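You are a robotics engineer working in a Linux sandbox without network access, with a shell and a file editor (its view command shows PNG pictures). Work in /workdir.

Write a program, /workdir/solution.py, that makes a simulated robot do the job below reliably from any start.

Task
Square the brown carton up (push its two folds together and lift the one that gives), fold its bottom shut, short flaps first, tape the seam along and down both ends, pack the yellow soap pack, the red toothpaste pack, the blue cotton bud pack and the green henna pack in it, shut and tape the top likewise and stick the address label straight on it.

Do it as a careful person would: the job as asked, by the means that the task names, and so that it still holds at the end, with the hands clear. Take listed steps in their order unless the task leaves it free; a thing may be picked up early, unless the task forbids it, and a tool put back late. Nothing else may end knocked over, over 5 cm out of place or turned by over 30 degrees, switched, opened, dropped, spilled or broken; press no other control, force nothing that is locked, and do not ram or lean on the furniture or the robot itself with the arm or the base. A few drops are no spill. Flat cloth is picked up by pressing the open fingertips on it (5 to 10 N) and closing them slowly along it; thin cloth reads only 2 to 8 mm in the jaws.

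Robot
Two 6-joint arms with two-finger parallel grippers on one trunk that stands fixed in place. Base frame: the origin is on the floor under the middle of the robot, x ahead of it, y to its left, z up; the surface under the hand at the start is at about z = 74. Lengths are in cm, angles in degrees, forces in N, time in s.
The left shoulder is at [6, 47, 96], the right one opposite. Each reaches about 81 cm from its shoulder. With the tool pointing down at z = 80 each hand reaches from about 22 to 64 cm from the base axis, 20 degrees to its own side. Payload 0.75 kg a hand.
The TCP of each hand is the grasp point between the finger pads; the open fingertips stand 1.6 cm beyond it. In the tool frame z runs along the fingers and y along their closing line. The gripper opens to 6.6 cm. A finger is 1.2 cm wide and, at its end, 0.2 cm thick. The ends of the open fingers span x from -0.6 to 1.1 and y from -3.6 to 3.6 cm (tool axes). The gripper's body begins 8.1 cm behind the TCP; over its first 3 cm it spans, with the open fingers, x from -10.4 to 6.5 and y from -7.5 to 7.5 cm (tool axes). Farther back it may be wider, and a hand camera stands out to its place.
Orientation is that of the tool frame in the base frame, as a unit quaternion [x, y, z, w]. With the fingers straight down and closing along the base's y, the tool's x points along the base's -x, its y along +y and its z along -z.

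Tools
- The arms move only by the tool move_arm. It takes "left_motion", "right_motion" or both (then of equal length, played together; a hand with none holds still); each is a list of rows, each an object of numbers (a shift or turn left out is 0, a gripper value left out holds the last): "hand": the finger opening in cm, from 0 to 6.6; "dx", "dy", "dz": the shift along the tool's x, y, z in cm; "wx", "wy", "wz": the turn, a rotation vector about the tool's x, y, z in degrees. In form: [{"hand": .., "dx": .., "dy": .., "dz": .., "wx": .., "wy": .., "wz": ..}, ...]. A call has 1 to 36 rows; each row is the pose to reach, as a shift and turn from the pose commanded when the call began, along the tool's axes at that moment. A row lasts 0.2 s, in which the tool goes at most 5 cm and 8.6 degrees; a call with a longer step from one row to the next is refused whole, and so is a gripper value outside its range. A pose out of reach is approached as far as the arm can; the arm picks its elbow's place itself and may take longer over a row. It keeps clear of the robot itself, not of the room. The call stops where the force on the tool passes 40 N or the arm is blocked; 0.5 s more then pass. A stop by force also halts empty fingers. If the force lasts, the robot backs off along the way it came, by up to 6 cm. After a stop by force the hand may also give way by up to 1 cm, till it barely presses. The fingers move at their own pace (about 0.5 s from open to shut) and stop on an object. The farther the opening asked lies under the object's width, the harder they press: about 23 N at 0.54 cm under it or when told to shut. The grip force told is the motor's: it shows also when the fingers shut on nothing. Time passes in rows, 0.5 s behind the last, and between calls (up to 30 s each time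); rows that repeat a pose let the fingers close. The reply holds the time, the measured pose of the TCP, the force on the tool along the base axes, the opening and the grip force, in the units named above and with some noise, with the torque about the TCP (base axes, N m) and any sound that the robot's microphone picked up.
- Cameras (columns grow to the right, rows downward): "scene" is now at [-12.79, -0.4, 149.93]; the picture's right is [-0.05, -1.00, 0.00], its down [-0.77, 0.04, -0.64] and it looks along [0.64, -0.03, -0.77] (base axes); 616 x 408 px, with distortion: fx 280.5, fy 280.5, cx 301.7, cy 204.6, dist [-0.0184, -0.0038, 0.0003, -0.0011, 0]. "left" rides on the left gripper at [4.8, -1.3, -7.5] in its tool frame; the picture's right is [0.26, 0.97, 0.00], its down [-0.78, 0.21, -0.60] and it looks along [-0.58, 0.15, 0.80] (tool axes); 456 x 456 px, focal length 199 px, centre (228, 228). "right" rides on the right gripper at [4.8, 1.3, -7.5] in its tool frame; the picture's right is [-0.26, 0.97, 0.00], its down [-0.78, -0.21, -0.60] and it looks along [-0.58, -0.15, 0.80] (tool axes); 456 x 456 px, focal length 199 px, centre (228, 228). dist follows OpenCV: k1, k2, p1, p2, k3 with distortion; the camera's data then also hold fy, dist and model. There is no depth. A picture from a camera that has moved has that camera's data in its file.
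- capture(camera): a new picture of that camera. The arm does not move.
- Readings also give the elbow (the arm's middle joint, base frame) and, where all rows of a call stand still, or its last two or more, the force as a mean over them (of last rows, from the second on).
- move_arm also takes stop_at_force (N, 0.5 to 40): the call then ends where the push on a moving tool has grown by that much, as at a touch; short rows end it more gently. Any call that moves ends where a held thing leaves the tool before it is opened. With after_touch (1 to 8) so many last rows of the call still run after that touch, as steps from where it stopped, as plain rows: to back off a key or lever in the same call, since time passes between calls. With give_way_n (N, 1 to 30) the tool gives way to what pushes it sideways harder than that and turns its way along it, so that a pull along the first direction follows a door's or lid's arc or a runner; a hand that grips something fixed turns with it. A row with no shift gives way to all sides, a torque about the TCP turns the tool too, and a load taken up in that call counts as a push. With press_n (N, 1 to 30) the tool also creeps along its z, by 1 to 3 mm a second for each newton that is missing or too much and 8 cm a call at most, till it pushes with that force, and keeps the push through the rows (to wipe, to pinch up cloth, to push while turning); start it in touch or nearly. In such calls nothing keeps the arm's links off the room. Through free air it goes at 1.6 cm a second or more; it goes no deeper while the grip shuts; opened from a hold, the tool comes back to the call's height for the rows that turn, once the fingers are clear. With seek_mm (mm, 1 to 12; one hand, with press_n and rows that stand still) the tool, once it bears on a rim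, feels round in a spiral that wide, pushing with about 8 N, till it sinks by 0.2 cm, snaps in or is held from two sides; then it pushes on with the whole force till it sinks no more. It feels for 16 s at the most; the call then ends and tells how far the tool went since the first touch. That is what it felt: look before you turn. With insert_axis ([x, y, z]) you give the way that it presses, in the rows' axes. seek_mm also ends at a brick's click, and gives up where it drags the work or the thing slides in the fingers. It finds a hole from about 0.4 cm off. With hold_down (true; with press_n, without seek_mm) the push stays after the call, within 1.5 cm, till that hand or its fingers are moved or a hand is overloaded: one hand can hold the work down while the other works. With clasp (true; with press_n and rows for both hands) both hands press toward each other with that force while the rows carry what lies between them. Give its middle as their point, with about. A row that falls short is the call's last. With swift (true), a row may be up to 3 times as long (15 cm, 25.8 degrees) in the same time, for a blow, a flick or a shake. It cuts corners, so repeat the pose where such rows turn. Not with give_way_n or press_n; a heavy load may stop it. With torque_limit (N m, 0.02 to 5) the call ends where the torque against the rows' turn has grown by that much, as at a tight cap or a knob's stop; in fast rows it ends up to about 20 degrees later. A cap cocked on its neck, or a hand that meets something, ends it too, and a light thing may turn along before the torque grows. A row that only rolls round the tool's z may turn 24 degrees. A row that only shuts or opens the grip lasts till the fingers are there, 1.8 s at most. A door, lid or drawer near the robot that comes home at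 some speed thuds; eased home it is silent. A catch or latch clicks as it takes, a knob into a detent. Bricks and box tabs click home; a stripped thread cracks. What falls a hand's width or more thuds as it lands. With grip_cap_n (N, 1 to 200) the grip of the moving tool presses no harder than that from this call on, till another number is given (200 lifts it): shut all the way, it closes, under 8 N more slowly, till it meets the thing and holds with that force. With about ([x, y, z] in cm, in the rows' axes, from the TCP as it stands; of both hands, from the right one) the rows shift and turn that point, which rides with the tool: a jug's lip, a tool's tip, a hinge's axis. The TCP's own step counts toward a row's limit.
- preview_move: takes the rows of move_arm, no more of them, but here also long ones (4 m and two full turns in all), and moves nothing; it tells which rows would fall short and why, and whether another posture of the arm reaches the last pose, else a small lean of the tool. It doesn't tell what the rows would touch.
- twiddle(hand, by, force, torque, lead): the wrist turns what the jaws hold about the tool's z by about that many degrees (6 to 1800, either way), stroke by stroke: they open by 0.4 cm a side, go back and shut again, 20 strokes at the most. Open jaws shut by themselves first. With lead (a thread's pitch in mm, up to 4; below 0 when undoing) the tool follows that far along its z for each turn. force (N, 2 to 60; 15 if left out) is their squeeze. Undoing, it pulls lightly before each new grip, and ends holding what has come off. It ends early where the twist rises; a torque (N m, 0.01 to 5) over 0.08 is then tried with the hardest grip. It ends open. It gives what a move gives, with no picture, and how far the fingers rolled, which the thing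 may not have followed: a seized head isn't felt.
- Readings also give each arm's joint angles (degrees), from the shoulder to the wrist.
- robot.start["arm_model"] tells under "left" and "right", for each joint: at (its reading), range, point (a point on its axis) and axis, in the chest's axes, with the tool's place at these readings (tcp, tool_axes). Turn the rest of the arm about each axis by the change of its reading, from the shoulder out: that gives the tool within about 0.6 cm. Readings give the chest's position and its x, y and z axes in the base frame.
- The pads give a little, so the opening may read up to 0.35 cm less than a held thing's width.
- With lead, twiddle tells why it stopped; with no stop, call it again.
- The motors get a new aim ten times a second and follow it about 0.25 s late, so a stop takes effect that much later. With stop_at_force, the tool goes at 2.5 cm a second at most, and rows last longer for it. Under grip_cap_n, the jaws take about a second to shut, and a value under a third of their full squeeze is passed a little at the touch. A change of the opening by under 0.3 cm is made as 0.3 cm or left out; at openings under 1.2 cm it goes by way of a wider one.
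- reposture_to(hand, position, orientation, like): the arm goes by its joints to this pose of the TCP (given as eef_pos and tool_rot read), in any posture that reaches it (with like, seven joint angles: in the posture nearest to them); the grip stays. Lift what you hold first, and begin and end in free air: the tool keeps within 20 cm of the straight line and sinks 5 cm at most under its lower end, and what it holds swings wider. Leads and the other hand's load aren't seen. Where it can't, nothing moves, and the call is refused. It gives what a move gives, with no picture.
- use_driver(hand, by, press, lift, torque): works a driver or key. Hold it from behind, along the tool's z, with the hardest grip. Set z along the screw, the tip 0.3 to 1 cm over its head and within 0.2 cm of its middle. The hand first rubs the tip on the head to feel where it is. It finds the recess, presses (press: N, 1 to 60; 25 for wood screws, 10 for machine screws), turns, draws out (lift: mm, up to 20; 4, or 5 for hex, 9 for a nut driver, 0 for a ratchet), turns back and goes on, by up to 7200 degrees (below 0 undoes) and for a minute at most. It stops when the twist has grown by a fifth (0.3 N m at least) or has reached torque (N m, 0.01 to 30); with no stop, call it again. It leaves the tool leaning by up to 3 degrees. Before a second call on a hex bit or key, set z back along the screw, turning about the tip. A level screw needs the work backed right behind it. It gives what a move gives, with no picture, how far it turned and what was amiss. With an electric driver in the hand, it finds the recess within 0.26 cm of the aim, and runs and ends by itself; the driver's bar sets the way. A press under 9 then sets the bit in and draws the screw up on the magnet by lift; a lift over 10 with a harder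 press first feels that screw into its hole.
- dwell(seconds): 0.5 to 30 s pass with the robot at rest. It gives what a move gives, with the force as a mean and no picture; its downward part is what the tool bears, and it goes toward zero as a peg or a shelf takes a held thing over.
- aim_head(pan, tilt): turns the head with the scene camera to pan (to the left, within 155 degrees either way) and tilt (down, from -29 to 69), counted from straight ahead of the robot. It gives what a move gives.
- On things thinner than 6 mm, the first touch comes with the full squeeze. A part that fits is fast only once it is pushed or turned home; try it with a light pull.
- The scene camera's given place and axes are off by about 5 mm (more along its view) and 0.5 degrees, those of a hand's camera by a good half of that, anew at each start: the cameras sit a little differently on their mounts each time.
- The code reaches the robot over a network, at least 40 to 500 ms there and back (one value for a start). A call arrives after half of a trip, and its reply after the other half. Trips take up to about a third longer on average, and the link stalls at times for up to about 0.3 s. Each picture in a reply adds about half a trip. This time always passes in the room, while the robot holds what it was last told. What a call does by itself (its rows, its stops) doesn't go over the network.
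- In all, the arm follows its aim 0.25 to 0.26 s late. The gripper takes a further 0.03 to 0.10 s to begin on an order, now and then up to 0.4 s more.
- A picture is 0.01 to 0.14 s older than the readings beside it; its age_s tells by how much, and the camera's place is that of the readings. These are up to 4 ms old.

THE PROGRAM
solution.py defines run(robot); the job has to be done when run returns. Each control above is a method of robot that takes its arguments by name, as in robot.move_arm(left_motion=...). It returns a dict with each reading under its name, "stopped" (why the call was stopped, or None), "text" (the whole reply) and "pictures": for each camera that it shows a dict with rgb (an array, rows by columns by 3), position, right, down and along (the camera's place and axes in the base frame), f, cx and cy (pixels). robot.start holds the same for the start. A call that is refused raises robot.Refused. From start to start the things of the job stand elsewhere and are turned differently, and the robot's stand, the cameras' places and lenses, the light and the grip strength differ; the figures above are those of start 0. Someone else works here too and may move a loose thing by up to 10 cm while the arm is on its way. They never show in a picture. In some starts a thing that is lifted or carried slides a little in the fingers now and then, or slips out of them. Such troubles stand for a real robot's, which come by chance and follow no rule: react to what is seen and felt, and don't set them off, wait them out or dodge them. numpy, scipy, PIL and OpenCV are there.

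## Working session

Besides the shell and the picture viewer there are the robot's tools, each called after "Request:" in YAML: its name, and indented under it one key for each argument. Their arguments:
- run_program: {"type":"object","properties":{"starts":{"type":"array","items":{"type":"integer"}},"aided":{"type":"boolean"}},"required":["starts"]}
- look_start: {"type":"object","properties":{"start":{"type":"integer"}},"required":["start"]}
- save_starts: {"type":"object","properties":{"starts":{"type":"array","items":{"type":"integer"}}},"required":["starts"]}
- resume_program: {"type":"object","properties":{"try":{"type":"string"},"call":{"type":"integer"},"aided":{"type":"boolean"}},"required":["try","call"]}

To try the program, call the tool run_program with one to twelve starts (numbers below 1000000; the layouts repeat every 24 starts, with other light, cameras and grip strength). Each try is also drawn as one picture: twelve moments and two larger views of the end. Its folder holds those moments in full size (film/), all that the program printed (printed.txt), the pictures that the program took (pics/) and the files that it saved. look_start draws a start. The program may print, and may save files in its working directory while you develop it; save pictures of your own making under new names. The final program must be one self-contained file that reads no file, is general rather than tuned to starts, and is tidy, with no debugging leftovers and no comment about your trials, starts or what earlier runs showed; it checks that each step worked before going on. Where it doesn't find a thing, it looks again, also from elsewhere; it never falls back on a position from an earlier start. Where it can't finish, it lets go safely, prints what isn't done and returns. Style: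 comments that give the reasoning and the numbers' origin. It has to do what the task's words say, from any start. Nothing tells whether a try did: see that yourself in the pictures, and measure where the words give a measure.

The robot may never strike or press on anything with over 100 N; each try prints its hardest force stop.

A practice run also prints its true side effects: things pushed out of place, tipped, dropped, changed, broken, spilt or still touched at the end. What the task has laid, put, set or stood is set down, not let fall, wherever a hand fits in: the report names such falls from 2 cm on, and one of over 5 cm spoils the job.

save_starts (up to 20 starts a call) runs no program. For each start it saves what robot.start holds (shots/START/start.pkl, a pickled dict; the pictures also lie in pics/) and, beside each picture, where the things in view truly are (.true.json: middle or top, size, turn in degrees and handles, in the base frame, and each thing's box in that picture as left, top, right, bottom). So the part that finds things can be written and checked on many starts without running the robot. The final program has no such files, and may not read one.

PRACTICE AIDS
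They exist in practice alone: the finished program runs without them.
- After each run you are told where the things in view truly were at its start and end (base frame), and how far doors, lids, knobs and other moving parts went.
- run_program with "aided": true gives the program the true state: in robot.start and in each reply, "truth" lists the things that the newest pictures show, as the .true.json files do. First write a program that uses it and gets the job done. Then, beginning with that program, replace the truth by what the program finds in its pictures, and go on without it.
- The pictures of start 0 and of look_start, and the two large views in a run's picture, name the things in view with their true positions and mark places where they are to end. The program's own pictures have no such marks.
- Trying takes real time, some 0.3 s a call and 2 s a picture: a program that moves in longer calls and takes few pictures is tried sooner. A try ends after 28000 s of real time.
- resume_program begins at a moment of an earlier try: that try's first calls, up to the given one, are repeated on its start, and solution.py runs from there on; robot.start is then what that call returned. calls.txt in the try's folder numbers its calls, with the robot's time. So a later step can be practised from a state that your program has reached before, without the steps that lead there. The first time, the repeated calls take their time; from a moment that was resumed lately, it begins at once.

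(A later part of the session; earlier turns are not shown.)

```bash
cd /workdir && cat src/core.py src/model.py
```

```text
import math
import numpy as np
import cv2
from scipy.spatial.transform import Rotation as Rot
from scipy.optimize import least_squares

UP = np.array([0.0, 0.0, 1.0])
SHOULDER = {"left": np.array([6.0, 47.0, 96.0]), "right": np.array([6.0, -47.0, 96.0])}
SIDE = {"left": 1.0, "right": -1.0}


def vec(*a):
    return np.array(a, float)


def unit(v):
    v = np.asarray(v, float)
    return v / np.linalg.norm(v)


def sin(deg):
    return math.sin(math.radians(deg))


def cos(deg):
    return math.cos(math.radians(deg))


def wrap(deg, period=360):
    return (deg + period / 2) % period - period / 2


def azimuth(v):
    return math.degrees(math.atan2(v[1], v[0]))


def level(v):
    return v * vec(1, 1, 0)


def turn(axis, deg):
    return Rot.from_rotvec(unit(axis) * math.radians(deg)).as_matrix()


def heading(deg):
    return vec(math.cos(math.radians(deg)), math.sin(math.radians(deg)), 0)


def frame_zy(z, y):
    """Tool axes with the fingers along z and their closing line as near y as can be."""
    z = unit(z)
    y = unit(np.asarray(y, float) - z * np.dot(y, z))
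    return np.column_stack([np.cross(y, z), y, z])


def aim(toward, dip, roll=0.0):
    """Tool axes: fingers toward the azimuth, dip degrees under the level, closing level at roll 0
    (the hand's camera is then under the fingers)."""
    h = heading(toward)
    z = h * math.cos(math.radians(dip)) - UP * math.sin(math.radians(dip))
    return frame_zy(z, np.cross(UP, h)) @ turn([0, 0, 1], roll)


def angle_between(Ra, Rb):
    return math.degrees(Rot.from_matrix(Ra.T @ Rb).magnitude())


# Link lengths and joint ranges as in robot.start["arm_model"]; the wrist's three axes meet.
UPPER, FORE, HAND, CRANK = 30.58, 30.0, 20.0, 11.23
JOINT_LO = vec(-175, -104, 2, -175, -105, -175)
JOINT_HI = vec(175, 70, 178, 175, 126, 175)


def arm_postures(side, p, R):
    """Joint angles (wrist plain, wrist flipped) that give the pose, and the reach to spare in cm."""
    w = p - HAND * R[:, 2] - SHOULDER[side]
    az = math.degrees(math.atan2(w[1], w[0]))
    d = np.linalg.norm(w)
    spare = UPPER + FORE - d
    d = min(d, UPPER + FORE - 1e-6)
    bend = math.degrees(math.acos(np.clip((d * d - UPPER ** 2 - FORE ** 2) / (2 * UPPER * FORE), -1, 1)))
    lead = math.degrees(math.atan2(FORE * math.sin(math.radians(bend)), UPPER + FORE * math.cos(math.radians(bend))))
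    q2 = math.degrees(math.atan2(math.hypot(w[0], w[1]), w[2])) - lead - CRANK
    q3 = bend + CRANK
    M = aim(az, q2 + q3 - 90).T @ R
    a, b, c = Rot.from_matrix(M).as_euler("ZYZ", degrees=True)
    s = -SIDE[side]
    return [vec(s * az, q2, q3, s * wrap(a + k), sign * b, s * wrap(c + k)) for k, sign in ((0, 1), (180, -1))], spare


def posture(side, p, R, near=None, margin=0.0):
    """The joint angles for a pose that lie nearest to the given ones, within the joints' ranges."""
    both, spare = arm_postures(side, p, R)
    fit = [q for q in both if (q > JOINT_LO + margin).all() and (q < JOINT_HI - margin).all()]
    if spare < min(margin, 0) or not fit:
        raise OutOfReach(f"the {side} hand can't reach {np.round(p)}")
    return fit[0] if near is None else min(fit, key=lambda q: np.abs(q - near).sum())


def leeway(side, poses):
    """For the wrist plain and flipped: the joint angles at the first pose, and how many degrees the
    joints keep from their stops on the way through all."""
    q = np.array([arm_postures(side, w[0], w[1])[0] for w in poses])
    q = np.unwrap(q, period=360, axis=0)
    return [(q[0, k], np.minimum(q[:, k] - JOINT_LO, JOINT_HI - q[:, k]).min()) for k in (0, 1)]


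def posture_for(side, poses, near):
    """The nearest posture at the first pose, unless the other leaves clearly more room for the rest."""
    posture(side, *poses[0][:2])
    return min(leeway(side, poses), key=lambda w: np.abs(w[0] - near).sum() + 100 * max(0, 12 - w[1]))[0]


class Trouble(Exception):
    """A step did not go as planned."""


class OutOfReach(Trouble):
    pass


class Arms:
    """Turns paths in the base frame into move_arm rows. The joints are soft: each trails its aim by its
    friction and sags by a slowly changing bias, a centimetre or more at the hand. The rows lead by both."""

    FRICTION = vec(0.15, 0.5, 0.45, 0.4, 0.3, 0.3)      # degrees, half the gap between coming from either side

    def __init__(self, robot):
        self.robot = robot
        self.last = robot.start
        self.cmd = {side: self.pose(side) for side in SIDE}     # where each hand is meant to be
        self.sent = dict(self.cmd)                              # what the robot was told for that
        self.bias = {side: np.zeros(6) for side in SIDE}
        self.drag = {side: np.zeros(6) for side in SIDE}        # the way each joint last turned, -1 to 1
        self.loaded = False

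    def pose(self, side):
        return vec(*self.last[side + "_eef_pos"]), Rot.from_quat(self.last[side + "_tool_rot"]).as_matrix()

    def joints(self, side):
        return np.delete(vec(*self.last[side + "_joint angles"]), 2)

    def opening(self, side):
        return self.last[side + "_opening"]

    def angles(self, side, pose, near=None):
        return posture(side, *pose[:2], near=self.joints(side) if near is None else near, margin=-20)

    def lead(self, side, q0, q1):
        """The pose to ask for, so that the joints go from q0 to q1."""
        self.drag[side] = np.clip(self.drag[side] + (q1 - q0) / 0.15, -1, 1)
        return arm_chain(side, q1 - self.bias[side] + self.FRICTION * self.drag[side])[:2]

    def trim(self, side):
        """Learns the bias from a hand that hangs free."""
        off = self.angles(side, self.pose(side)) - self.angles(side, self.cmd[side])
        asked = self.angles(side, self.cmd[side]) + self.FRICTION * self.drag[side] - self.angles(side, self.sent[side])
        self.bias[side] = np.clip(asked + off, -4, 4)

    def play(self, paths, **options):
        """paths: {side: [(p, R, opening), ...]}, one entry a row. Returns why it stopped, or None."""
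        n = max(len(path) for path in paths.values())
        paths = {side: path + path[-1:] * (n - len(path)) for side, path in paths.items()}
        done = min(n, 36)
        motions, ends = {}, {}
        for side, path in paths.items():
            p0, R0 = self.sent[side]
            q = self.angles(side, self.cmd[side])
            motions[side + "_motion"] = rows = []
            for row in path[:done]:
                q, before = self.angles(side, row, q), q
                p, R = ends[side] = self.lead(side, before, q)
                shift, swing = R0.T @ (p - p0), Rot.from_matrix(R0.T @ R).as_rotvec(degrees=True)
                rows.append(dict(zip(("dx", "dy", "dz", "wx", "wy", "wz"), map(float, (*shift, *swing)))))
                if row[2] is not None:
                    rows[-1]["hand"] = float(row[2])
        self.last = self.robot.move_arm(**motions, **options)
        why = self.last["stopped"] or next((key for key in self.last if "out of reach" in key), None)
        for side, path in paths.items():
            self.cmd[side], self.sent[side] = (self.pose(side),) * 2 if why else (path[done - 1][:2], ends[side])
        if why and "left the tool" in why and not self.loaded:
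            # Card that slides off the fingers is told as a lost load. Go on from the nearest row.
            done = 1 + min(range(done), key=lambda k: sum(
                np.linalg.norm(path[k][0] - self.cmd[side][0]) + angle_between(path[k][1], self.cmd[side][1]) / 5
                for side, path in paths.items()))
            why = self.go(step=1.5, swing=3, options=options, **{side: path[done - 1] for side, path in paths.items()})
        if why or done == n:
            return why
        return self.play({side: path[done:] for side, path in paths.items()}, **options)

    def travel(self, then={}, **goals):
        """Through free air by the joints, so that the wrist never has to spin round a straight line.
        then: the poses that are to follow; the wrist arrives in the posture that can go through them."""
        ways = {}
        for side, (p, R, *grip) in goals.items():
            q0 = self.angles(side, self.cmd[side])
            q1 = posture_for(side, [(p, R)] + then.get(side, []), q0)
            fine = [arm_chain(side, q0 + (q1 - q0) * k)[:2] for k in np.linspace(0, 1, 21)]
            n = 20 * max(max(np.linalg.norm(a[0] - b[0]) / 3.5, angle_between(a[1], b[1]) / 7) for a, b in zip(fine, fine[1:]))
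            n = max(1, math.ceil(max(n, np.abs(q1 - q0).max() / 12)))
            # The first row is short, as it also takes up the change of lead.
            ways[side] = [(q0 + (q1 - q0) * i / n, grip[0] if grip else None) for i in (0.2, *range(1, n + 1))]
        rows = lambda side, way: [(*arm_chain(side, q)[:2], grip) for q, grip in way]
        straight = lambda step: abs(step[0][4]) < 14
        while any(ways.values()):
            # Rows can't lead through a straight wrist, where two of its axes fall together.
            bent = {side: next((i for i, step in enumerate(way) if straight(step)), len(way)) for side, way in ways.items()}
            if any(bent.values()):
                why = self.play({side: rows(side, ways[side][:n]) for side, n in bent.items() if n})
                if why:
                    return why
            for side, n in bent.items():
                way = ways[side]
                if n < len(way):
                    n = next((i for i in range(n, len(way)) if not straight(way[i]) or i > n + 5), len(way) - 1)
                    self.repost(side, way[n][0])
                ways[side] = way[n + 1:]
        for side in goals:
            self.trim(side)
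        return None

    def repost(self, side, q):
        p, R = self.lead(side, self.joints(side), q)
        self.last = self.robot.reposture_to(hand=side, position=p.tolist(), like=np.insert(q, 2, 0).tolist(),
                                            orientation=Rot.from_matrix(R).as_quat().tolist())
        self.cmd[side], self.sent[side] = arm_chain(side, q)[:2], (p, R)

    def go(self, step=3.0, swing=6.5, hold=0, options={}, **goals):
        """Straight moves through the waypoints (p, R[, opening]) of each hand, in step with each other."""
        goals = {side: goal if isinstance(goal, list) else [goal] for side, goal in goals.items()}
        paths = {side: [] for side in goals}
        at = {side: self.cmd[side] for side in goals}
        for k in range(max(len(goal) for goal in goals.values())):
            leg = {side: (*goal[min(k, len(goal) - 1)], None)[:3] for side, goal in goals.items()}
            n = max(1, math.ceil(max(max(np.linalg.norm(p - at[side][0]) / step, angle_between(at[side][1], R) / swing)
                                     for side, (p, R, _) in leg.items())))
            for side, (p, R, grip) in leg.items():
                p0, R0 = at[side]
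                w = Rot.from_matrix(R0.T @ R).as_rotvec()
                # A long first row is split, as it also takes up the change of lead.
                split = [0.2] if k == 0 and step > 1.5 else []
                paths[side] += [(p0 + (p - p0) * i / n, R0 @ Rot.from_rotvec(w * i / n).as_matrix(), grip)
                                for i in (*split, *range(1, n + 1))]
                at[side] = (p, R)
        return self.play({side: path + path[-1:] * hold for side, path in paths.items()}, **options)

    def picture(self, camera):
        return self.robot.capture(camera=camera)["pictures"][camera]


def arm_chain(side, q):
    """The TCP's pose at these joint angles, and each joint's (point, axis)."""
    s = -SIDE[side]
    az = s * q[0]
    h, across = heading(az), heading(az + 90)
    lean = math.radians(q[1] + CRANK)
    elbow = SHOULDER[side] + UPPER * (h * math.sin(lean) + UP * math.cos(lean))
    R3 = aim(az, q[1] + q[2] - 90)
    wrist = elbow + FORE * R3[:, 2]
    R4 = R3 @ turn([0, 0, 1], s * q[3])
    R = R4 @ turn([0, 1, 0], q[4]) @ turn([0, 0, 1], s * q[5])
    joints = [(SHOULDER[side], s * UP), (SHOULDER[side], across), (elbow, across),
              (wrist, s * R3[:, 2]), (wrist, R4[:, 1]), (wrist, s * R[:, 2])]
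    return wrist + HAND * R[:, 2], R, joints


def jacobian(side, q):
    """TCP shift (cm) and turn (rad) for a radian of each joint."""
    p, _, joints = arm_chain(side, q)
    return np.array([np.r_[np.cross(a, p - o), a] for o, a in joints]).T


# ---------------------------------------------------------------- the carton

TABLE = 74.0
CARD = 0.35                          # the card's thickness; the creases lie on its inner face
LENGTH, WIDTH = 22.0, 15.0           # inside
RIM_LONG, RIM_SHORT = 4.8, 4.42      # from the walls' middle to the creases of the long and short flaps
FLAP_LONG, FLAP_SHORT = 7.5, 7.2
LYING, INVERTED, UPRIGHT = "lying", "bottom up", "upright"


class Carton:
    """Where the carton is and how it is folded. u runs along its long walls, n to the left of that.
    corner: the angle between its walls. flaps: the upper near, far, left and right flap, in degrees
    inward from straight up. Lying, x and y are the middle of the wall on the table."""

    def __init__(self, stance, x, y, yaw, corner=90.0, flaps=(0, 0, 0, 0)):
        self.stance, self.x, self.y, self.yaw, self.corner, self.flaps = stance, x, y, yaw, corner, tuple(flaps)
        self.u, self.n = heading(yaw), heading(yaw + 90)
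        if stance == LYING:
            self.rise = self.u * cos(corner) + UP * sin(corner)
            self.centre = vec(x, y, TABLE + CARD) + WIDTH / 2 * self.rise
        else:
            self.centre = vec(x, y, TABLE + RIM_LONG + (FLAP_LONG if stance == INVERTED else 0.25))
        self.top = self.centre + (RIM_LONG + CARD) * UP

    def but(self, **changes):
        fields = dict(stance=self.stance, x=self.x, y=self.y, yaw=self.yaw, corner=self.corner, flaps=self.flaps)
        return Carton(**{**fields, **changes})

    def between(self, other, k):
        return self.but(**{f: getattr(self, f) + k * (getattr(other, f) - getattr(self, f)) for f in ("x", "y", "yaw")})

    def near(self, other, cm, degrees):
        return math.hypot(self.x - other.x, self.y - other.y) < cm and abs(self.yaw - other.yaw) < degrees

    def on_flap(self, which, angle, radius):
        """A point on the outer face of an upper flap at that angle, and the face's normal."""
        inward = (self.u, -self.u, -self.n, self.n)[which]
        half, rim = (LENGTH / 2, RIM_SHORT) if which in (NEAR, FAR) else (WIDTH / 2, RIM_LONG)
        normal = UP * sin(angle) - inward * cos(angle)
        along = UP * cos(angle) + inward * sin(angle)
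        return self.centre - half * inward + rim * UP + radius * along + CARD * normal, normal

    def panels(self):
        """Walls and flaps as rows of (corner, edge, edge, thickness), all in the base frame."""
        if self.stance == LYING:
            across, up = self.rise, -self.n
            lower = (0, 0, 0, 0)
            outward = (turn(self.n, -self.corner) @ UP, UP)
        else:
            across, up = heading(self.yaw + self.corner), UP
            lower = (0, 0, 0, 0) if self.stance == INVERTED else (90, 90, 90, 90)
            outward = (heading(self.yaw + self.corner + 90), self.n)
        walls = ((-LENGTH / 2 * self.u, WIDTH * across, outward[0], RIM_SHORT, FLAP_SHORT),
                 (LENGTH / 2 * self.u, WIDTH * across, -outward[0], RIM_SHORT, FLAP_SHORT),
                 (WIDTH / 2 * across, LENGTH * self.u, outward[1], RIM_LONG, FLAP_LONG),
                 (-WIDTH / 2 * across, LENGTH * self.u, -outward[1], RIM_LONG, FLAP_LONG))
        rows = []
        for k, (middle, run, out, rim, flap) in enumerate(walls):
            middle = self.centre + middle
            rows.append((middle - run / 2 - rim * up, run, 2 * rim * up, CARD * out))
            # The slots between the flaps take 0.27 cm off each of their sides.
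            run = run - 0.54 * unit(run)
            for way, angle in ((up, self.flaps[k]), (-up, lower[k])):
                rows.append((middle - run / 2 + rim * way, run, flap * (way * cos(angle) - out * sin(angle)),
                             CARD * (out * cos(angle) + way * sin(angle))))
        return np.array(rows)


NEAR, FAR, LEFT, RIGHT = range(4)
```

```bash
cd /workdir && sed -n 1,330p src/job.py
```

```text
# ---------------------------------------------------------------- the job

TIP = vec(0.25, 0, 1.6)              # the middle of the fingers' ends, in the tool frame
NO_FORCE = vec(0, 0, 0)
STIFFNESS = vec(50, 260, 230, 60, 150, 10)      # of the joints in N m/rad, from their lag under known loads
PARK = {side: (vec(40, 46 * SIDE[side], 104), aim(0, 65)) for side in SIDE}    # clear of the scene camera's view
PACKS = {"soap": (8.5, 5.2, 3.2), "toothpaste": (13.5, 3.8, 3.2), "cotton buds": (8.0, 5.0, 3.6), "henna": (10.0, 5.0, 3.4)}
# The tape gun's frame, as it lies: x from the handle to the nose, y toward the roll, z up.
ROLLER = vec(14.2, -4.7, 0)
GUN_GRIP = vec(-4.5, -1.8, -0.3)


def together(steps):
    """A list of {side: pose} as {side: list of poses}."""
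    return {side: [step[side] for step in steps] for side in steps[0]}


def within_reach(side, points, R, axis, most=45, spare=3.0):
    """R turned about the axis by the least angle that brings all fingertip points well within reach."""
    def to_spare(deg):
        Q = turn(axis, deg) @ R
        return min(arm_postures(side, p - Q @ TIP, Q)[1] for p in points)
    angles = sorted(range(-most, most + 1), key=abs)
    return turn(axis, next((a for a in angles if to_spare(a) >= spare), None) or
                (0 if to_spare(0) >= spare else max(angles, key=to_spare))) @ R


def gun_axes(along, pitch):
    """The gun's axes when it is drawn toward that azimuth, its handle raised by pitch ahead of the roller."""
    d = heading(along)
    x, y = -cos(pitch) * d - sin(pitch) * UP, -sin(pitch) * d + cos(pitch) * UP
    return np.column_stack([x, y, np.cross(x, y)])


class Job:
    def __init__(self, robot):
        self.robot = robot
        self.arms = Arms(robot)
        self.eyes = Eyes(self.arms)
        self.box = None

    # ------------------------------------------------------------ moving

    def touch(self, side, point, R, force=NO_FORCE, grip=None, at=TIP):
        """The command that puts a point of the hand there and lets it push with that force. The force
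        readings are mostly friction, but the joints are springs, so a force is a known lead of the command."""
        q = posture(side, point - R @ at, R, near=self.arms.joints(side), margin=-10)
        J = jacobian(side, q)
        torque = (J[:3].T @ force + J[3:].T @ np.cross(R @ at, force)) / 100
        return (*arm_chain(side, q + np.degrees(torque / STIFFNESS))[:2], grip)

    def where(self, side, at=TIP):
        p, R = self.arms.pose(side)
        return p + R @ at

    def go(self, **how):
        why = self.arms.go(**how)
        if why:
            raise Trouble(why)

    def travel(self, **how):
        why = self.arms.travel(**how)
        if why:
            raise Trouble(why)

    def shifted(self, side, by, grip=None):
        return self.arms.cmd[side][0] + by, self.arms.cmd[side][1], grip

    def off(self, side, *moves, grip=None):
        """Waypoints that ease a pressing hand back to where it is, and move it on from there."""
        p, R = self.arms.pose(side)
        return [(p + by, R, grip) for by in (0, *moves)]

    def settle(self, side, within=0.15):
        """Brings a free hand the last millimetres to where it is meant to be."""
        for _ in range(2):
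            if np.linalg.norm(self.arms.pose(side)[0] - self.arms.cmd[side][0]) > within:
                self.arms.trim(side)
                self.go(step=1, **{side: self.arms.cmd[side]})

    def jaws(self, side, opening, rows=3):
        self.go(step=1, hold=rows - 1, **{side: (*self.arms.cmd[side], opening)})

    def park(self, *sides):
        self.travel(**{side: PARK[side] for side in sides or SIDE})

    def look(self, expected=None):
        self.box = self.eyes.carton(expected or self.box)
        return self.box

    def attempts(self, what, done, step, tries=3):
        """Repeats a step until the picture after it shows it done."""
        for attempt in range(tries):
            if done():
                return
            try:
                step(attempt)
            except Trouble as trouble:
                print(f"{what}: {trouble}")
                self.withdraw()
                self.look()
        if not done():
            raise Trouble(f"{what} did not work")

    def withdraw(self):
        """Lets go of the carton, backs each hand off upward and parks it."""
        for side in SIDE:
            p, R = self.arms.pose(side)
            if p[2] < 101:
                self.arms.go(step=1, hold=2, **{side: (p, R, 3 if 0.3 < self.arms.opening(side) < 3 else None)})
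                back = p - 4 * R[:, 2] + 2 * UP
                self.arms.go(**{side: [(back, R), (vec(back[0], back[1] + 4 * SIDE[side], max(back[2], 101)), R)]})
            self.arms.travel(**{side: PARK[side]})

    # ------------------------------------------------------------ the steps

    def survey(self):
        self.park()
        edge, packs_side = self.eyes.survey()
        # The hands press on the carton 7.5 cm from its middle, and that point must lie over the table.
        # Nearer than 39 cm, the hand cameras would meet the robot's own platform.
        x = max(39.0, edge + 8)
        far = x - 39
        # The left hand needs 7 cm between its fold and the packs; the gun leaves little room on the right.
        self.flat_place = Carton(LYING, max(34.0, edge + 7), min(packs_side - 18.2, 5), -90, corner=2)
        self.stand_place = Carton(INVERTED, x, -5, -90)
        # The gun reaches both end walls only with the carton to the right, its far end turned right too.
        self.tape_place = dict(x=x, y=-11 - 0.2 * far, yaw=-32 - 0.8 * far)
        # The left hand reaches down into the carton only if it stands near the middle.
        self.pack_place = dict(x=x, y=-2.5 + 0.75 * far, yaw=-20)
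        # The right wrist bends far enough to lay the label only if the seam points straight ahead.
        self.label_place = dict(x=42.5, y=-8, yaw=0)
        self.box = self.eyes.flat_carton()

    def square_up(self):
        def step(attempt):
            if self.box.corner > 12:
                return self.overbend()
            if not self.box.near(self.flat_place, 1.2, 4):
                self.slide_flat()
            if self.box.corner <= 12 and self.box.near(self.flat_place, 2.5, 10):
                self.lift_fold(attempt)
        self.attempts("squaring the carton up", lambda: self.box.corner > 83, step, tries=6)

    def slide_flat(self):
        """Draws the flat carton to where the hands have room beside both its folds."""
        def hands(box, height, force, lead=NO_FORCE):
            middle = vec(box.x, box.y, TABLE) + WIDTH / 2 * box.u
            poses = {}
            for side, s in SIDE.items():
                point = middle - s * 12 * box.u + (1.1 - 0.05 * s + height) * UP
                R = aim(box.yaw + 90 - 90 * s, dips[side])
                poses[side] = self.touch(side, point, R, lead - force * UP, 5)
            return poses
        dips = {}
        for side, s in SIDE.items():
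            point = vec(self.box.x, self.box.y, TABLE + 6) + (WIDTH / 2 - s * 12) * self.box.u
            R = within_reach(side, [point], aim(self.box.yaw + 90 - 90 * s, 80), self.box.n, most=30)
            dips[side] = math.degrees(math.atan2(-R[2, 2], s * R[:, 2] @ self.box.u))
        start, goal = self.box, self.flat_place
        self.travel(**hands(start, 5, 0))
        self.go(step=0.7, **hands(start, 0, 4))
        # The drag on the table is about 1.5 N for each hand.
        lead = 1.5 * unit(level(goal.centre - start.centre))
        self.go(step=1, swing=3, **together([hands(start.between(goal, k), 0, 4, lead) for k in (0.5, 1)]))
        self.go(step=1.5, **{side: self.off(side, 9 * UP) for side in SIDE})
        self.park()
        self.look(goal)

    def lift_fold(self, attempt):
        """Pushes the two folds together and lifts the right one. The left fingers make a ramp, the right
        ones stand nearly upright: an overhang on the left or a ramp on the right would lock the carton flat."""
        box = self.box
        u = box.u
        left_fold = vec(box.x, box.y, TABLE) - LENGTH / 2 * u
        right_fold = left_fold + (LENGTH + WIDTH) * u
        ramp = aim(box.yaw, 61 - attempt, -90)
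        hook = lambda dip: aim(box.yaw + 180, dip, 90)

        def outside(height, gap=1.2, dip=76):
            return dict(left=self.touch("left", left_fold - gap * u + height * UP, aim(box.yaw, dip, -90), grip=0),
                        right=self.touch("right", right_fold + 1.2 * u + height * UP, hook(76), grip=0))
        self.travel(**outside(5))
        self.go(step=0.7, **outside(0.1))
        # Only at the fold is there room to lean the left hand toward the packs.
        self.go(step=0.7, left=[outside(0.1, 0.2, 70)["left"], outside(0, 0.2, 61 - attempt)["left"]])
        stop, fold = left_fold - 0.2 * u, right_fold + 0.2 * u
        stop[2], fold[2] = self.where("left")[2], self.where("right")[2]
        harder = 1 + 0.1 * attempt
        self.go(step=0.6, left=[self.touch("left", stop, ramp, f * harder * u - 5 * UP) for f in (3, 13)],
                right=[self.touch("right", fold, hook(76), -f * harder * u + up * UP) for f, up in ((3, 0), (13, 3))])
        stop, fold = self.where("left"), self.where("right")
        # The push that the creases need falls fast as the carton opens.
        for angle, push, dip in ((6, 13, 76), (10, 11, 74), (16, 7, 72), (25, 4, 70), (40, 3, 70), (60, 2, 70), (74, 2, 70)):
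            point = (fold + WIDTH * ((cos(angle) - 1) * u + (sin(angle) - sin(2)) * UP)
                     - 1.5 * np.clip((angle - 25) / 35, 0, 1) * UP)
            self.go(step=1, swing=5, left=self.touch("left", stop, ramp, harder * push * u - 4 * UP),
                    right=self.touch("right", point, hook(dip), -harder * push * u + (4 if angle < 45 else 1) * UP))
        self.jaws("right", 0, 10)
        self.go(step=1, right=self.shifted("right", 9 * u))
        self.go(step=2, left=self.off("left", -2 * u + 3 * UP, -4 * u + 14 * UP),
                right=[self.shifted("right", 2 * u + UP), self.shifted("right", 3 * u + 8 * UP)])
        self.park()
        self.look(box.but(corner=27))

    def overbend(self):
        """The creases spring back by about 44 degrees, so the carton is bent on to their stop at 135.
        The raised fold rides between the open right fingers, and the left ones keep the carton from sliding."""
        box = self.box
        u = box.u
        foot = vec(box.x, box.y, TABLE + CARD) - LENGTH / 2 * u
        room = np.clip(foot[1] - 1.5, 0, 11)

        def fold(angle, shift):
            return (foot + (LENGTH + shift) * u + WIDTH * (cos(angle) * u + sin(angle) * UP)
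                    + CARD * (UP + math.tan(math.radians(min(angle, 100) / 2)) * u))

        def stop(shift, dip, gap=0.0, height=0.7, force=2):
            return self.touch("left", foot + (shift - 0.6 - gap) * u + height * UP, aim(box.yaw, dip, -90), force * u, 0)

        R = aim(box.yaw + 180, 55, 90)
        dip = np.interp(box.corner, (45, 90), (61, 45))
        beside = lambda depth: self.touch("right", fold(box.corner, 0) + depth * R[:, 2], R, grip=6)
        self.travel(then=dict(left=[stop(0, dip), stop(room, 52), stop(room, 45)]), left=stop(0, dip, 2, 12, 0), right=beside(-8))
        self.go(step=1.5, left=[stop(0, dip, 1.2, 0.8, 0), stop(0, dip, 0, 0.7, 0)], right=[beside(-2), beside(2.5)])
        for angle, share, left_dip, dip, press in ((box.corner + 6, 0, dip, 55, 0), (45, 0.2, 61, 55, 0), (60, 0.5, 60, 55, 1),
                                                   (75, 0.8, 54, 55, 3), (90, 1, 45, 55, 5), (96, 1, 45, 55, 6),
                                                   (105, 1, 0, 55, 6), (120, 1, 0, 60, 4), (139, 1, 0, 70, 2),
                                                   (115, 1, 0, 60, 0), (90, 1, 0, 55, 0)):
            if left_dip and angle < box.corner + 6:
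                continue
            if angle == 105:
                self.go(step=1.5, left=[self.shifted("left", -6 * u + 3 * UP), self.shifted("left", -12 * u + 16 * UP)])
            # With the jaws 4 cm open, the fold touches the upper finger and the wall the lower one's end.
            R = aim(box.yaw + 180, dip, 90)
            wall = max(angle, dip)
            point = (fold(angle, share * room) - 4 * cos(dip) / sin(wall) * (cos(wall) * u + sin(wall) * UP)
                     + 2 * (cos(dip) * UP - sin(dip) * u))
            force = (2 * (cos(angle) * UP - sin(angle) * u) + (1 * UP if angle < 70 else 0)
                     - press * (cos(angle) * u + sin(angle) * UP if angle < 125 else UP))
            hands = dict(right=self.touch("right", point, R, force, 4))
            if left_dip:
                hands["left"] = stop(share * room, left_dip)
            self.go(step=1, swing=5, hold=25 if angle == 139 else 0, **hands)
        self.go(step=1.5, right=self.shifted("right", 8 * u + 6 * UP))
        self.park()
        self.look(box.but(x=box.x + room * u[0], y=box.y + room * u[1], corner=91))

    def stand_up(self):
        """Clasps the end walls and turns the carton bottom up: the two left fingers turn it, and it pivots
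        on the closed right ones."""
        def step(attempt):
            start, goal = self.box, self.stand_place.but(corner=self.box.corner)

            def hands(k, force, gap=0.0, lift=0.0):
                yaw = start.yaw + k * (goal.yaw - start.yaw)
                u = heading(yaw)
                v, n = (turn(u, -90 * k) @ w for w in (heading(yaw + 90), UP))
                c = start.centre + k * (goal.centre - start.centre)
                c[2] = TABLE + (WIDTH / 2 + CARD) * cos(90 * k) + (RIM_LONG + FLAP_LONG) * sin(90 * k) + lift
                turning = np.column_stack([v, n, u]) @ turn([0, 1, 0], 20 * k)
                return dict(left=self.touch("left", c - (11.8 + gap) * u + 2 * n, turning, force * u, 6.6),
                            right=self.touch("right", c + (11.8 + gap) * u + 2 * n, aim(yaw + 180, 30), -force * u, 0))
            # The clasp creeps about 2 cm under the carton's weight, hence the 4 cm of lift.
            way = together([hands(k, 8, lift=4) for k in np.linspace(0, 1, 10)])
            self.travel(then=way, **hands(0, 0, 3, 9))
            self.go(**hands(0, 0, 2.2))
            self.go(step=1, **hands(0, 8))
            self.go(step=1.5, swing=5, **way)
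            self.go(step=0.7, **hands(1, 8))
            self.go(step=1, **hands(1, 0, 3))
            self.go(**hands(1, 0, 8, 10))
            self.park()
            self.look(goal)
        self.attempts("standing the carton up", lambda: self.box.stance == INVERTED, step)

    def straddle(self, box, side, out, height, grip, lean=0):
        """A hand pointing down over an end wall, one finger inside it and one outside. It stands left of
        the middle, so that its camera fits between the long flaps, and leans toward its own shoulder."""
        R = turn(box.u, -SIDE[side] * lean) @ frame_zy(-UP, -box.u)
        point = box.centre - SIDE[side] * (11.2 + out) * box.u + (RIM_SHORT + height) * UP + 2.4 * box.n
        return self.touch(side, point, R, grip=grip)

    # Out from the wall and up from its rim: the inner finger sweeps the flap in and then down.
    SWEEP = ((5.5, 5), (2, 4.6), (0, 3), (-0.3, 0.5), (0, -2.2))

    def fold_bottom_short_flaps(self):
        """Pinches each short flap flat against its wall, and slides the carton to the taping place in that
        grip. The flaps then spring back to under level; any higher, the long ones would jam on their edges."""
        def step(attempt):
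            start, goal = self.box, self.box.but(**self.tape_place)
            hands = lambda k, *how: {side: self.straddle(start.between(goal, k), side, *how) for side in SIDE}
            way = together([hands(k, 0, -2.2, 0.6) for k in np.linspace(0, 1, 8)])
            self.travel(then=way, **hands(0, 7, 9, 6.6))
            self.go(step=1, **together([hands(0, out, height, 6.6) for out, height in self.SWEEP]))
            self.go(hold=2, **hands(0, 0, -2.2, 0.6))
            self.go(step=1, swing=4, hold=10, **way)
            self.go(step=1.5, **together([hands(1, 0, -2.2, grip) for grip in (2, 4, 6)] + [hands(1, 0, 2.5, 6, 10)]))
            self.go(**hands(1, 1, 12, 6, 32))
            self.park()
            self.look(goal.but(flaps=(106, 106, 0, 0)))
        self.attempts("folding the short flaps", lambda: min(self.box.flaps[:2]) > 80, step)

    def shift_to(self, place):
        """Slides the carton to that place, clasped by its long walls. The right hand is open, and its two
        fingers set the carton's direction."""
        def step(attempt):
            start, goal = self.box, self.box.but(**place)
            overhang = FLAP_LONG * sin(max(0, -min(start.flaps[2:])))
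            # Low, to pass under flaps that are spread; else steep, so that the hand camera clears the gun.
            height, dip = (1.3, 28) if overhang > 2 else (0 if start.stance == INVERTED else 2.3, 40)

            def hands(k, force, gap=0.0, lift=0.0):
                box = start.between(goal, k)
                middle, out = box.centre + (height + lift) * UP, (8.25 + gap) * box.n
                return dict(left=self.touch("left", middle + out, aim(box.yaw - 60, min(dip, 33)), -force * box.n, 0),
                            right=self.touch("right", middle - out, aim(box.yaw + 90, dip), force * box.n, 6.6))
            way = together([hands(k, 8) for k in np.linspace(0, 1, 7)])
            self.travel(then=way, **hands(0, 0, 3.5 + overhang, 11 + 4 * (start.stance == INVERTED)))
            self.go(**together([hands(0, 0, 3 + overhang), hands(0, 0, 2.5)]))
            self.go(step=1, **hands(0, 8))
            self.go(step=1.5, swing=4, **way)
            self.go(step=1, **hands(1, 0, 3))
            self.go(**together([hands(1, 0, 3 + overhang, 1), hands(1, 0, 3.5 + overhang, 12)]))
            self.park()
            self.look(goal)
        self.attempts("moving the carton", lambda: self.box.near(self.box.but(**place), 2.5, 6), step)
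```

```bash
cd /workdir && sed -n 330,621p src/job.py
```

```text
    def on_long_flap(self, side, angle, radius, force=1.5, gap=0.0):
        """Closed fingers on the outer face of the long flap on the hand's own side."""
        box = self.box
        point, normal = box.on_flap(LEFT if side == "left" else RIGHT, angle, radius)
        R = aim(box.yaw - 90 * SIDE[side] + (25 if side == "left" else 5), np.interp(angle, (-50, 0, 90), (20, 30, 42)))
        # A fingertip is 1.7 cm wide, so its corner touches first.
        return self.touch(side, point + (gap + 0.85 * abs(R[:, 0] @ normal)) * normal, R, -force * normal, 0)

    def beside_long_flap(self, side, radius=5):
        """Brings the hand to its flap from the side, under it if it is spread."""
        angle = self.box.flaps[LEFT if side == "left" else RIGHT]
        p, R, _ = near = self.on_long_flap(side, angle, radius, 0, 1.2)
        back = SIDE[side] * self.box.n
        self.travel(then={side: [near, self.on_long_flap(side, 90, 4.2)]}, **{side: (p + 6 * back + 10 * UP, R, 0)})
        self.go(**{side: [(p + 5 * back, R), near]})

    def fold_long_flap(self, side):
        """Folds the flap flat, and keeps it pressed."""
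        now = self.box.flaps[LEFT if side == "left" else RIGHT]
        way = [self.on_long_flap(side, angle, 5) for angle in (-50, -25, 0, 35, 55) if angle > now - 5]
        self.go(step=1, **{side: way + [self.on_long_flap(side, *how) for how in ((75, 4.7), (90, 4.5, 4), (90, 4.5, 12))]})

    def hold_flaps(self, lift, force, grip=5.5, aside=0.0):
        """The left hand at the near end, one finger on each long flap."""
        box = self.box
        return self.touch("left", box.top - 7.5 * box.u + aside * box.n + (0.6 + lift) * UP, aim(box.yaw, 45), force, grip)

    def shut(self):
        """Folds the long flaps and leaves the left hand holding them, since they spring half open.
        The right flap goes first, and pressing it keeps the carton still for the rest."""
        box = self.box
        if box.stance == UPRIGHT and max(box.flaps[2:]) < 30:
            self.fold_top_short_flaps()
        else:
            # Close to the crease, the flap is stiff enough to brace the carton by.
            self.beside_long_flap("left", 1.5)
            self.go(step=1, left=self.on_long_flap("left", box.flaps[LEFT], 1.5, 0))
        self.beside_long_flap("right")
        self.fold_long_flap("right")
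        if box.flaps[LEFT] < 35:
            if box.stance == UPRIGHT:
                self.go(step=1.5, left=[self.shifted("left", 3 * UP - 1.5 * box.u), self.shifted("left", 14 * UP - 5 * box.u)])
                self.beside_long_flap("left")
            else:
                self.go(step=1.5, left=[self.on_long_flap("left", box.flaps[LEFT], radius, 0, 1) for radius in (1.5, 5)])
            self.fold_long_flap("left")
            self.jaws("left", 0, 8)
            self.go(step=1.5, left=[self.on_long_flap("left", *how) for how in ((70, 4.5, 0), (45, 5, 0, 1))])
        self.go(left=self.shifted("left", 6 * UP + 5 * box.n))
        self.travel(left=self.hold_flaps(11, NO_FORCE, 6.6, 1.5))
        self.go(step=1, left=[self.hold_flaps(4, NO_FORCE, 6.6, 1.5), self.hold_flaps(1, NO_FORCE, 6.6, 0.5),
                              self.hold_flaps(0, -10 * UP)])
        self.go(step=2, right=self.off("right", 3 * UP, 8 * UP - 7 * box.n))
        self.park("right")
        self.look(box.but(flaps=(90, 90, 90, 90)))
        if min(self.box.flaps[2:]) < 78:
            raise Trouble("a long flap is not held down")

    def fold_top_short_flaps(self):
        """The packs leave room to overbend the far flap only. The left hand keeps the near one down
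        on the packs, which also keeps the carton still, until a long flap lies over it."""
        box = self.box
        R = aim(box.yaw, 45)

        def on_near_flap(angle, radius, force, gap=0.0):
            point, normal = box.on_flap(NEAR, angle, radius)
            return self.touch("left", point + 2 * box.n + (gap + 0.85 * abs(R[:, 0] @ normal)) * normal, R, -force * normal, 0)
        far_hand = lambda *how: self.straddle(box, "right", *how, lean=12)
        self.travel(left=on_near_flap(0, 9, 0, 5), right=far_hand(6, 9, 6.6))
        self.go(left=on_near_flap(0, 5, 0, 2), right=far_hand(*self.SWEEP[0], 6.6))
        self.go(step=1, left=[on_near_flap(*how) for how in ((35, 5, 1.5), (70, 4.5, 1.5), (95, 4.5, 2), (107, 4.5, 6))],
                right=[far_hand(out, height, 6.6) for out, height in self.SWEEP[1:]])
        self.go(hold=30, right=far_hand(0, -2.2, 0.6))
        self.go(step=1.5, right=[far_hand(0, -2.2, grip) for grip in (2, 4, 6)] + [far_hand(0, 4, 6), far_hand(0, 10, 6)])

    # ------------------------------------------------------------ taping

    def take_gun(self):
        """Takes the handle like a pencil, close to the roll. The gun then tips in the jaws until the
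        handle's end rests against the hand, which makes the hold firm."""
        for attempt in range(3):
            centre, yaw = self.eyes.gun()
            R = aim(yaw, 48, 180)
            grip = centre + turn(UP, yaw) @ GUN_GRIP
            self.travel(right=(grip + 12 * UP, R, 6))
            self.go(right=(grip + 4 * UP, R))
            centre, yaw = self.eyes.gun_close(centre, yaw)
            R = aim(yaw, 48, 180)
            grip = centre + turn(UP, yaw) @ GUN_GRIP
            self.go(step=1.5, right=(grip, R))
            self.settle("right")
            self.jaws("right", 0, 4)
            self.gun_home = centre, yaw
            self.go(step=1.5, right=(grip + 15 * UP, R))
            self.roller, self.gun_in_hand = self.eyes.held_gun()
            return

    def with_gun(self, point, axes, force=NO_FORCE):
        return self.touch("right", point, axes @ self.gun_in_hand.T, force, at=self.roller)

    def put_gun_back(self):
        centre, yaw = self.gun_home
        axes = turn(UP, yaw)
        place = centre + axes @ ROLLER
        self.travel(right=self.with_gun(place + 13 * UP, axes))
        self.roller, self.gun_in_hand = self.eyes.held_gun()
        self.go(step=1.5, right=self.with_gun(place + 3 * UP, axes))
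        self.arms.go(step=0.7, right=self.with_gun(place - 0.3 * UP, axes))
        self.jaws("right", 5)
        self.go(right=self.shifted("right", 9 * UP - 4 * self.arms.cmd["right"][1][:, 2]))
        self.park("right")

    def tape(self):
        """One strip: up the far wall, along the seam and down the near wall. The left hand holds the flaps
        shut and braces the carton, first at the near end and, once the tape has passed the middle, from the side."""
        def step(attempt):
            self.shift_to(self.tape_place)
            self.shut()
            box = self.box
            u, n, top = box.u, box.n, box.top
            held, over_end = self.where("left"), aim(box.yaw, 45)
            end_hold = lambda force: self.touch("left", held, over_end, force)
            from_side = aim(box.yaw - 46, 40)
            side_hold = lambda off, force: self.touch("left", top + 3 * u + 5.8 * n + off, from_side, force, 0)
            self.take_gun()

            def roller(along, height, pitch, force=NO_FORCE):
                return self.with_gun(top - along * u + height * UP + 0.4 * n, gun_axes(box.yaw + 180, pitch), force)
            way = [roller(-13, -4, 106), roller(0, 1, 80), roller(11, 1, 35), roller(13, -4, 25)]
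            self.travel(then=dict(right=way), right=roller(-15, 6, 84))
            # The roller is 1.2 cm in radius. Tape sticks only under a firm press, and only if the gun leans
            # over the roller far enough for the plate behind it to clear the card.
            self.go(step=1.5, right=[roller(-15, 2, 92), roller(-14.3, -4, 104)])
            self.go(step=0.7, right=roller(-12.55, -4, 105, -7 * u), left=end_hold(-12 * UP + 5 * u))
            self.go(step=0.7, right=[roller(-12.55, 0, 104, -7 * u), roller(-12.55, 1.5, 102, -5 * u)])
            self.go(step=0.7, right=[roller(-12.2, 3, 100, -2 * u), roller(-10, 2.6, 95, -2 * UP)], left=end_hold(-10 * UP))
            self.go(step=1, right=[roller(-8, 1.5, 90, -5 * UP), roller(2, 1.5, 80, -5 * UP - u)])
            self.go(step=2, left=self.off("left", 2.5 * UP, 3 * UP - 3 * u + 12 * n))
            self.travel(left=side_hold(3 * UP + 4 * n, NO_FORCE))
            self.go(step=1, left=[side_hold(2 * UP, NO_FORCE), side_hold(0, -12 * UP)])
            self.go(step=0.8, right=[roller(6, 1.5, 60, -5 * UP - 2 * u), roller(10.5, 1.8, 34, -4 * UP - 2 * u)])
            self.go(step=0.4, right=[roller(12.2, 1.8, 27, -2 * UP - u), roller(12.5, 0.8, 25, -2 * UP + 3 * u)])
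            self.go(step=0.5, right=[roller(12.5, -0.5, 23, 8 * u), roller(12.5, -3.5, 23, 8 * u - UP)],
                    left=side_hold(0, -12 * UP - 6 * u))
            # The tape parts at the blade once the gun has drawn some 8 cm of it free.
            self.arms.go(step=1, right=[roller(14, -3.5, 40), roller(17, -3, 58)], left=side_hold(0, -12 * UP))
            self.arms.go(step=2, right=roller(17, 8, 60))
            self.go(step=2, left=self.off("left", 3 * UP, 7 * UP + 8 * n))
            self.park("left")
            self.travel(right=self.with_gun(top + 12 * UP - 12 * n - 4 * u, gun_axes(box.yaw + 180, 65)))
            self.put_gun_back()
            self.look(box.but(flaps=(90, 90, 90, 90)))
        self.attempts("taping", lambda: min(self.box.flaps[2:]) > 80, step, tries=1)

    # ------------------------------------------------------------ filling

    def turn_over(self):
        """Clasps the long walls and turns the carton end over end: the right hand rolls, the left is the pivot."""
        def step(attempt):
            start, goal = self.box, Carton(UPRIGHT, **self.pack_place)

            def hands(k, force, gap=0.0, lift=0.0):
                box = start.between(goal, k)
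                rolled = turn(box.n, 180 * (k - 1))
                clear = max((RIM_LONG + FLAP_LONG) * cos(180 * k), -(RIM_LONG + CARD) * cos(180 * k)) + 11.35 * sin(180 * k)
                c = vec(box.x, box.y, TABLE + clear + lift) + rolled @ UP
                return dict(left=self.touch("left", c + (8.25 + gap) * box.n, aim(box.yaw - 64, 32), -force * box.n, 0),
                            right=self.touch("right", c - (8.25 + gap) * box.n, rolled @ aim(box.yaw + 90, 28 * (2 * k - 1)),
                                             force * box.n, 6.6))
            way = together([hands(k, 10, lift=3) for k in np.linspace(0, 1, 13)])
            self.travel(then=way, **hands(0, 0, 3.5, 8))
            self.go(**hands(0, 0, 2.5))
            self.go(step=1, **hands(0, 10))
            self.go(step=2, swing=7, **way)
            self.go(step=0.7, **hands(1, 10))
            self.go(step=1, **hands(1, 0, 3))
            self.go(**hands(1, 0, 5, 14))
            self.park()
            self.look(goal)
        self.attempts("turning the carton over", lambda: self.box.stance == UPRIGHT, step)

    def spread_long_flaps(self):
        """Bends both long flaps outward, since the hand is as wide as the carton."""
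        def step(attempt):
            box = self.box

            def hands(angle, radius, gap, force=0.0):
                poses = {}
                for side, which in (("left", LEFT), ("right", RIGHT)):
                    point, normal = box.on_flap(which, angle, radius)
                    R = aim(box.yaw - 90 * SIDE[side], 68, 90)
                    if side == "left":
                        R = turn(box.n, -15) @ R
                    poses[side] = self.touch(side, point - (CARD + gap) * normal, R, force * normal, 0)
                return poses
            way = together([hands(*how) for how in ((0, 5, 2.8), (0, 5, 1.5), (-30, 5, 0.5), (-55, 5, 0), (-95, 5, 0, 2))])
            self.travel(then=way, **hands(0, 11, 3))
            self.go(step=1, **way)
            self.go(step=1.5, **together([hands(-70, 6, 1), hands(-50, 8, 2), hands(-15, 13, 1)]))
            self.park()
            self.look(box.but(flaps=(0, 0, -48, -48)))
        self.attempts("spreading the flaps", lambda: max(self.box.flaps[2:]) < -30, step)

    def pack(self, name, aside, floor):
        """Two packs side by side and two on top of them, all lengthwise and toward the near end, so that
        the far flap can swing down past them."""
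        length, width, height = PACKS[name]
        centre, yaw = self.eyes.pack(name)
        for attempt in range(3):
            grip = centre + (height / 2 - 0.5) * UP
            R = within_reach("left", [grip + 16 * UP], aim(yaw, 82), heading(yaw + 90), most=20)
            self.travel(left=(grip + 12 * UP, R, 6.6))
            self.go(left=(grip + 4 * UP, R))
            centre, yaw = self.eyes.pack_close(name, centre, yaw)
            grip = centre + (height / 2 - 0.5) * UP
            R = turn(UP, wrap(yaw + 90 - azimuth(R[:, 1]))) @ R
            self.go(left=(grip + 3 * UP, R))
            self.settle("left")
            self.go(step=1, left=self.shifted("left", -3 * UP))
            self.jaws("left", 0, 4)
            if abs(self.arms.opening("left") - width) < 0.45:
                break
        self.go(left=(vec(grip[0], grip[1], 94), R))
        box = self.look()
        # The hand leans toward the carton's middle, so that the outer finger's knuckle clears the wall.
        R = turn(box.u, math.copysign(10, aside)) @ turn(UP, box.yaw - yaw) @ R
        place = box.centre - 2.3 * box.u + aside * box.n + (floor + height - 0.5 - RIM_SHORT) * UP
        above = lambda z: (place - (z - place[2]) * vec(*(R[:2, 2] * 0.3), -1), R)
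        self.go(left=above(94))
        self.go(step=1.5, left=above(88))
        self.settle("left")
        self.go(step=1, left=(place, R))
        self.jaws("left", width + 0.8)
        self.go(step=2, left=above(95))
        self.go(left=self.shifted("left", vec(0, 22, 3)))

    def fill(self):
        self.shift_to(self.pack_place)
        self.spread_long_flaps()
        for name, aside, floor in zip(PACKS, (2.7, -3.0, 2.9, -3.0), (0.1, 0.1, 3.3, 3.3)):
            self.park("left")
            self.pack(name, aside, floor)
        self.park("left")
        self.look()

    # ------------------------------------------------------------ the label

    def label(self):
        """Takes the label by the end that overhangs its feeder and lays it along the seam on the right flap."""
        centre, yaw = self.eyes.label()
        along = heading(yaw)
        R = aim(yaw, 20 + 2 * np.clip(46.5 - centre[0], 0, 6), 90)
        pinch = centre - (5.7 - 1.7) * along
        q = arm_postures("right", pinch - 4 * along + 8 * UP - R @ TIP, R)[0][1]
        self.arms.repost("right", q)
        self.go(right=self.touch("right", pinch - 4 * along, R, grip=3))
        self.settle("right")
        self.go(step=1, right=self.shifted("right", 4 * along))
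        self.jaws("right", 0, 4)
        self.go(step=0.7, right=[self.shifted("right", -back * along + up * UP) for back, up in ((1, 2), (3, 5), (4, 9))])
        box = self.box
        R = aim(box.yaw, 14, 90)
        place = box.top - 3.6 * box.n - 4.8 * box.u
        self.go(step=2, right=[(vec(42, -35, 98), self.arms.cmd["right"][1]), self.touch("right", place + 9 * UP + box.u, R)])
        self.go(step=0.7, right=[self.touch("right", place + up * UP + 0.15 * up * box.u, R) for up in (5, 0.7)])
        from_side = aim(box.yaw - 60, 45)
        dab = lambda along, aside, lift, force=0: self.touch("left", box.top + along * box.u + aside * box.n + lift * UP,
                                                             from_side, -force * UP, 0)
        self.travel(left=dab(3.5, -2.6, 6))
        self.go(step=1, left=dab(3.5, -2.6, 0, 6))
        self.jaws("right", 1)
        self.go(step=0.7, right=[self.shifted("right", -4.5 * box.u), self.shifted("right", -7 * box.u + 5 * UP)])
        self.go(right=[self.shifted("right", 10 * UP), self.shifted("right", 10 * UP + vec(12, -28, 0))])
        self.go(step=1, left=dab(3.5, -2.6, 3))
        for along in (1.5, -1.5, -4.3):
            self.go(step=1.5, left=[dab(along, -3.6, 2.5), dab(along, -3.6, 0, 5), dab(along, -3.6, 2.5)])
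        self.go(left=self.shifted("left", 8 * UP))
        self.park("left")
        self.look()

    def steps(self):
        return [("finding the carton", self.survey),
                ("squaring the carton up", self.square_up),
                ("standing it bottom up", self.stand_up),
                ("folding the bottom's short flaps", self.fold_bottom_short_flaps),
                ("shutting and taping the bottom", self.tape),
                ("turning it over", self.turn_over),
                ("packing", self.fill),
                ("shutting and taping the top", self.tape),
                ("moving it for the label", lambda: self.shift_to(self.label_place)),
                ("sticking the label on", self.label)]
```

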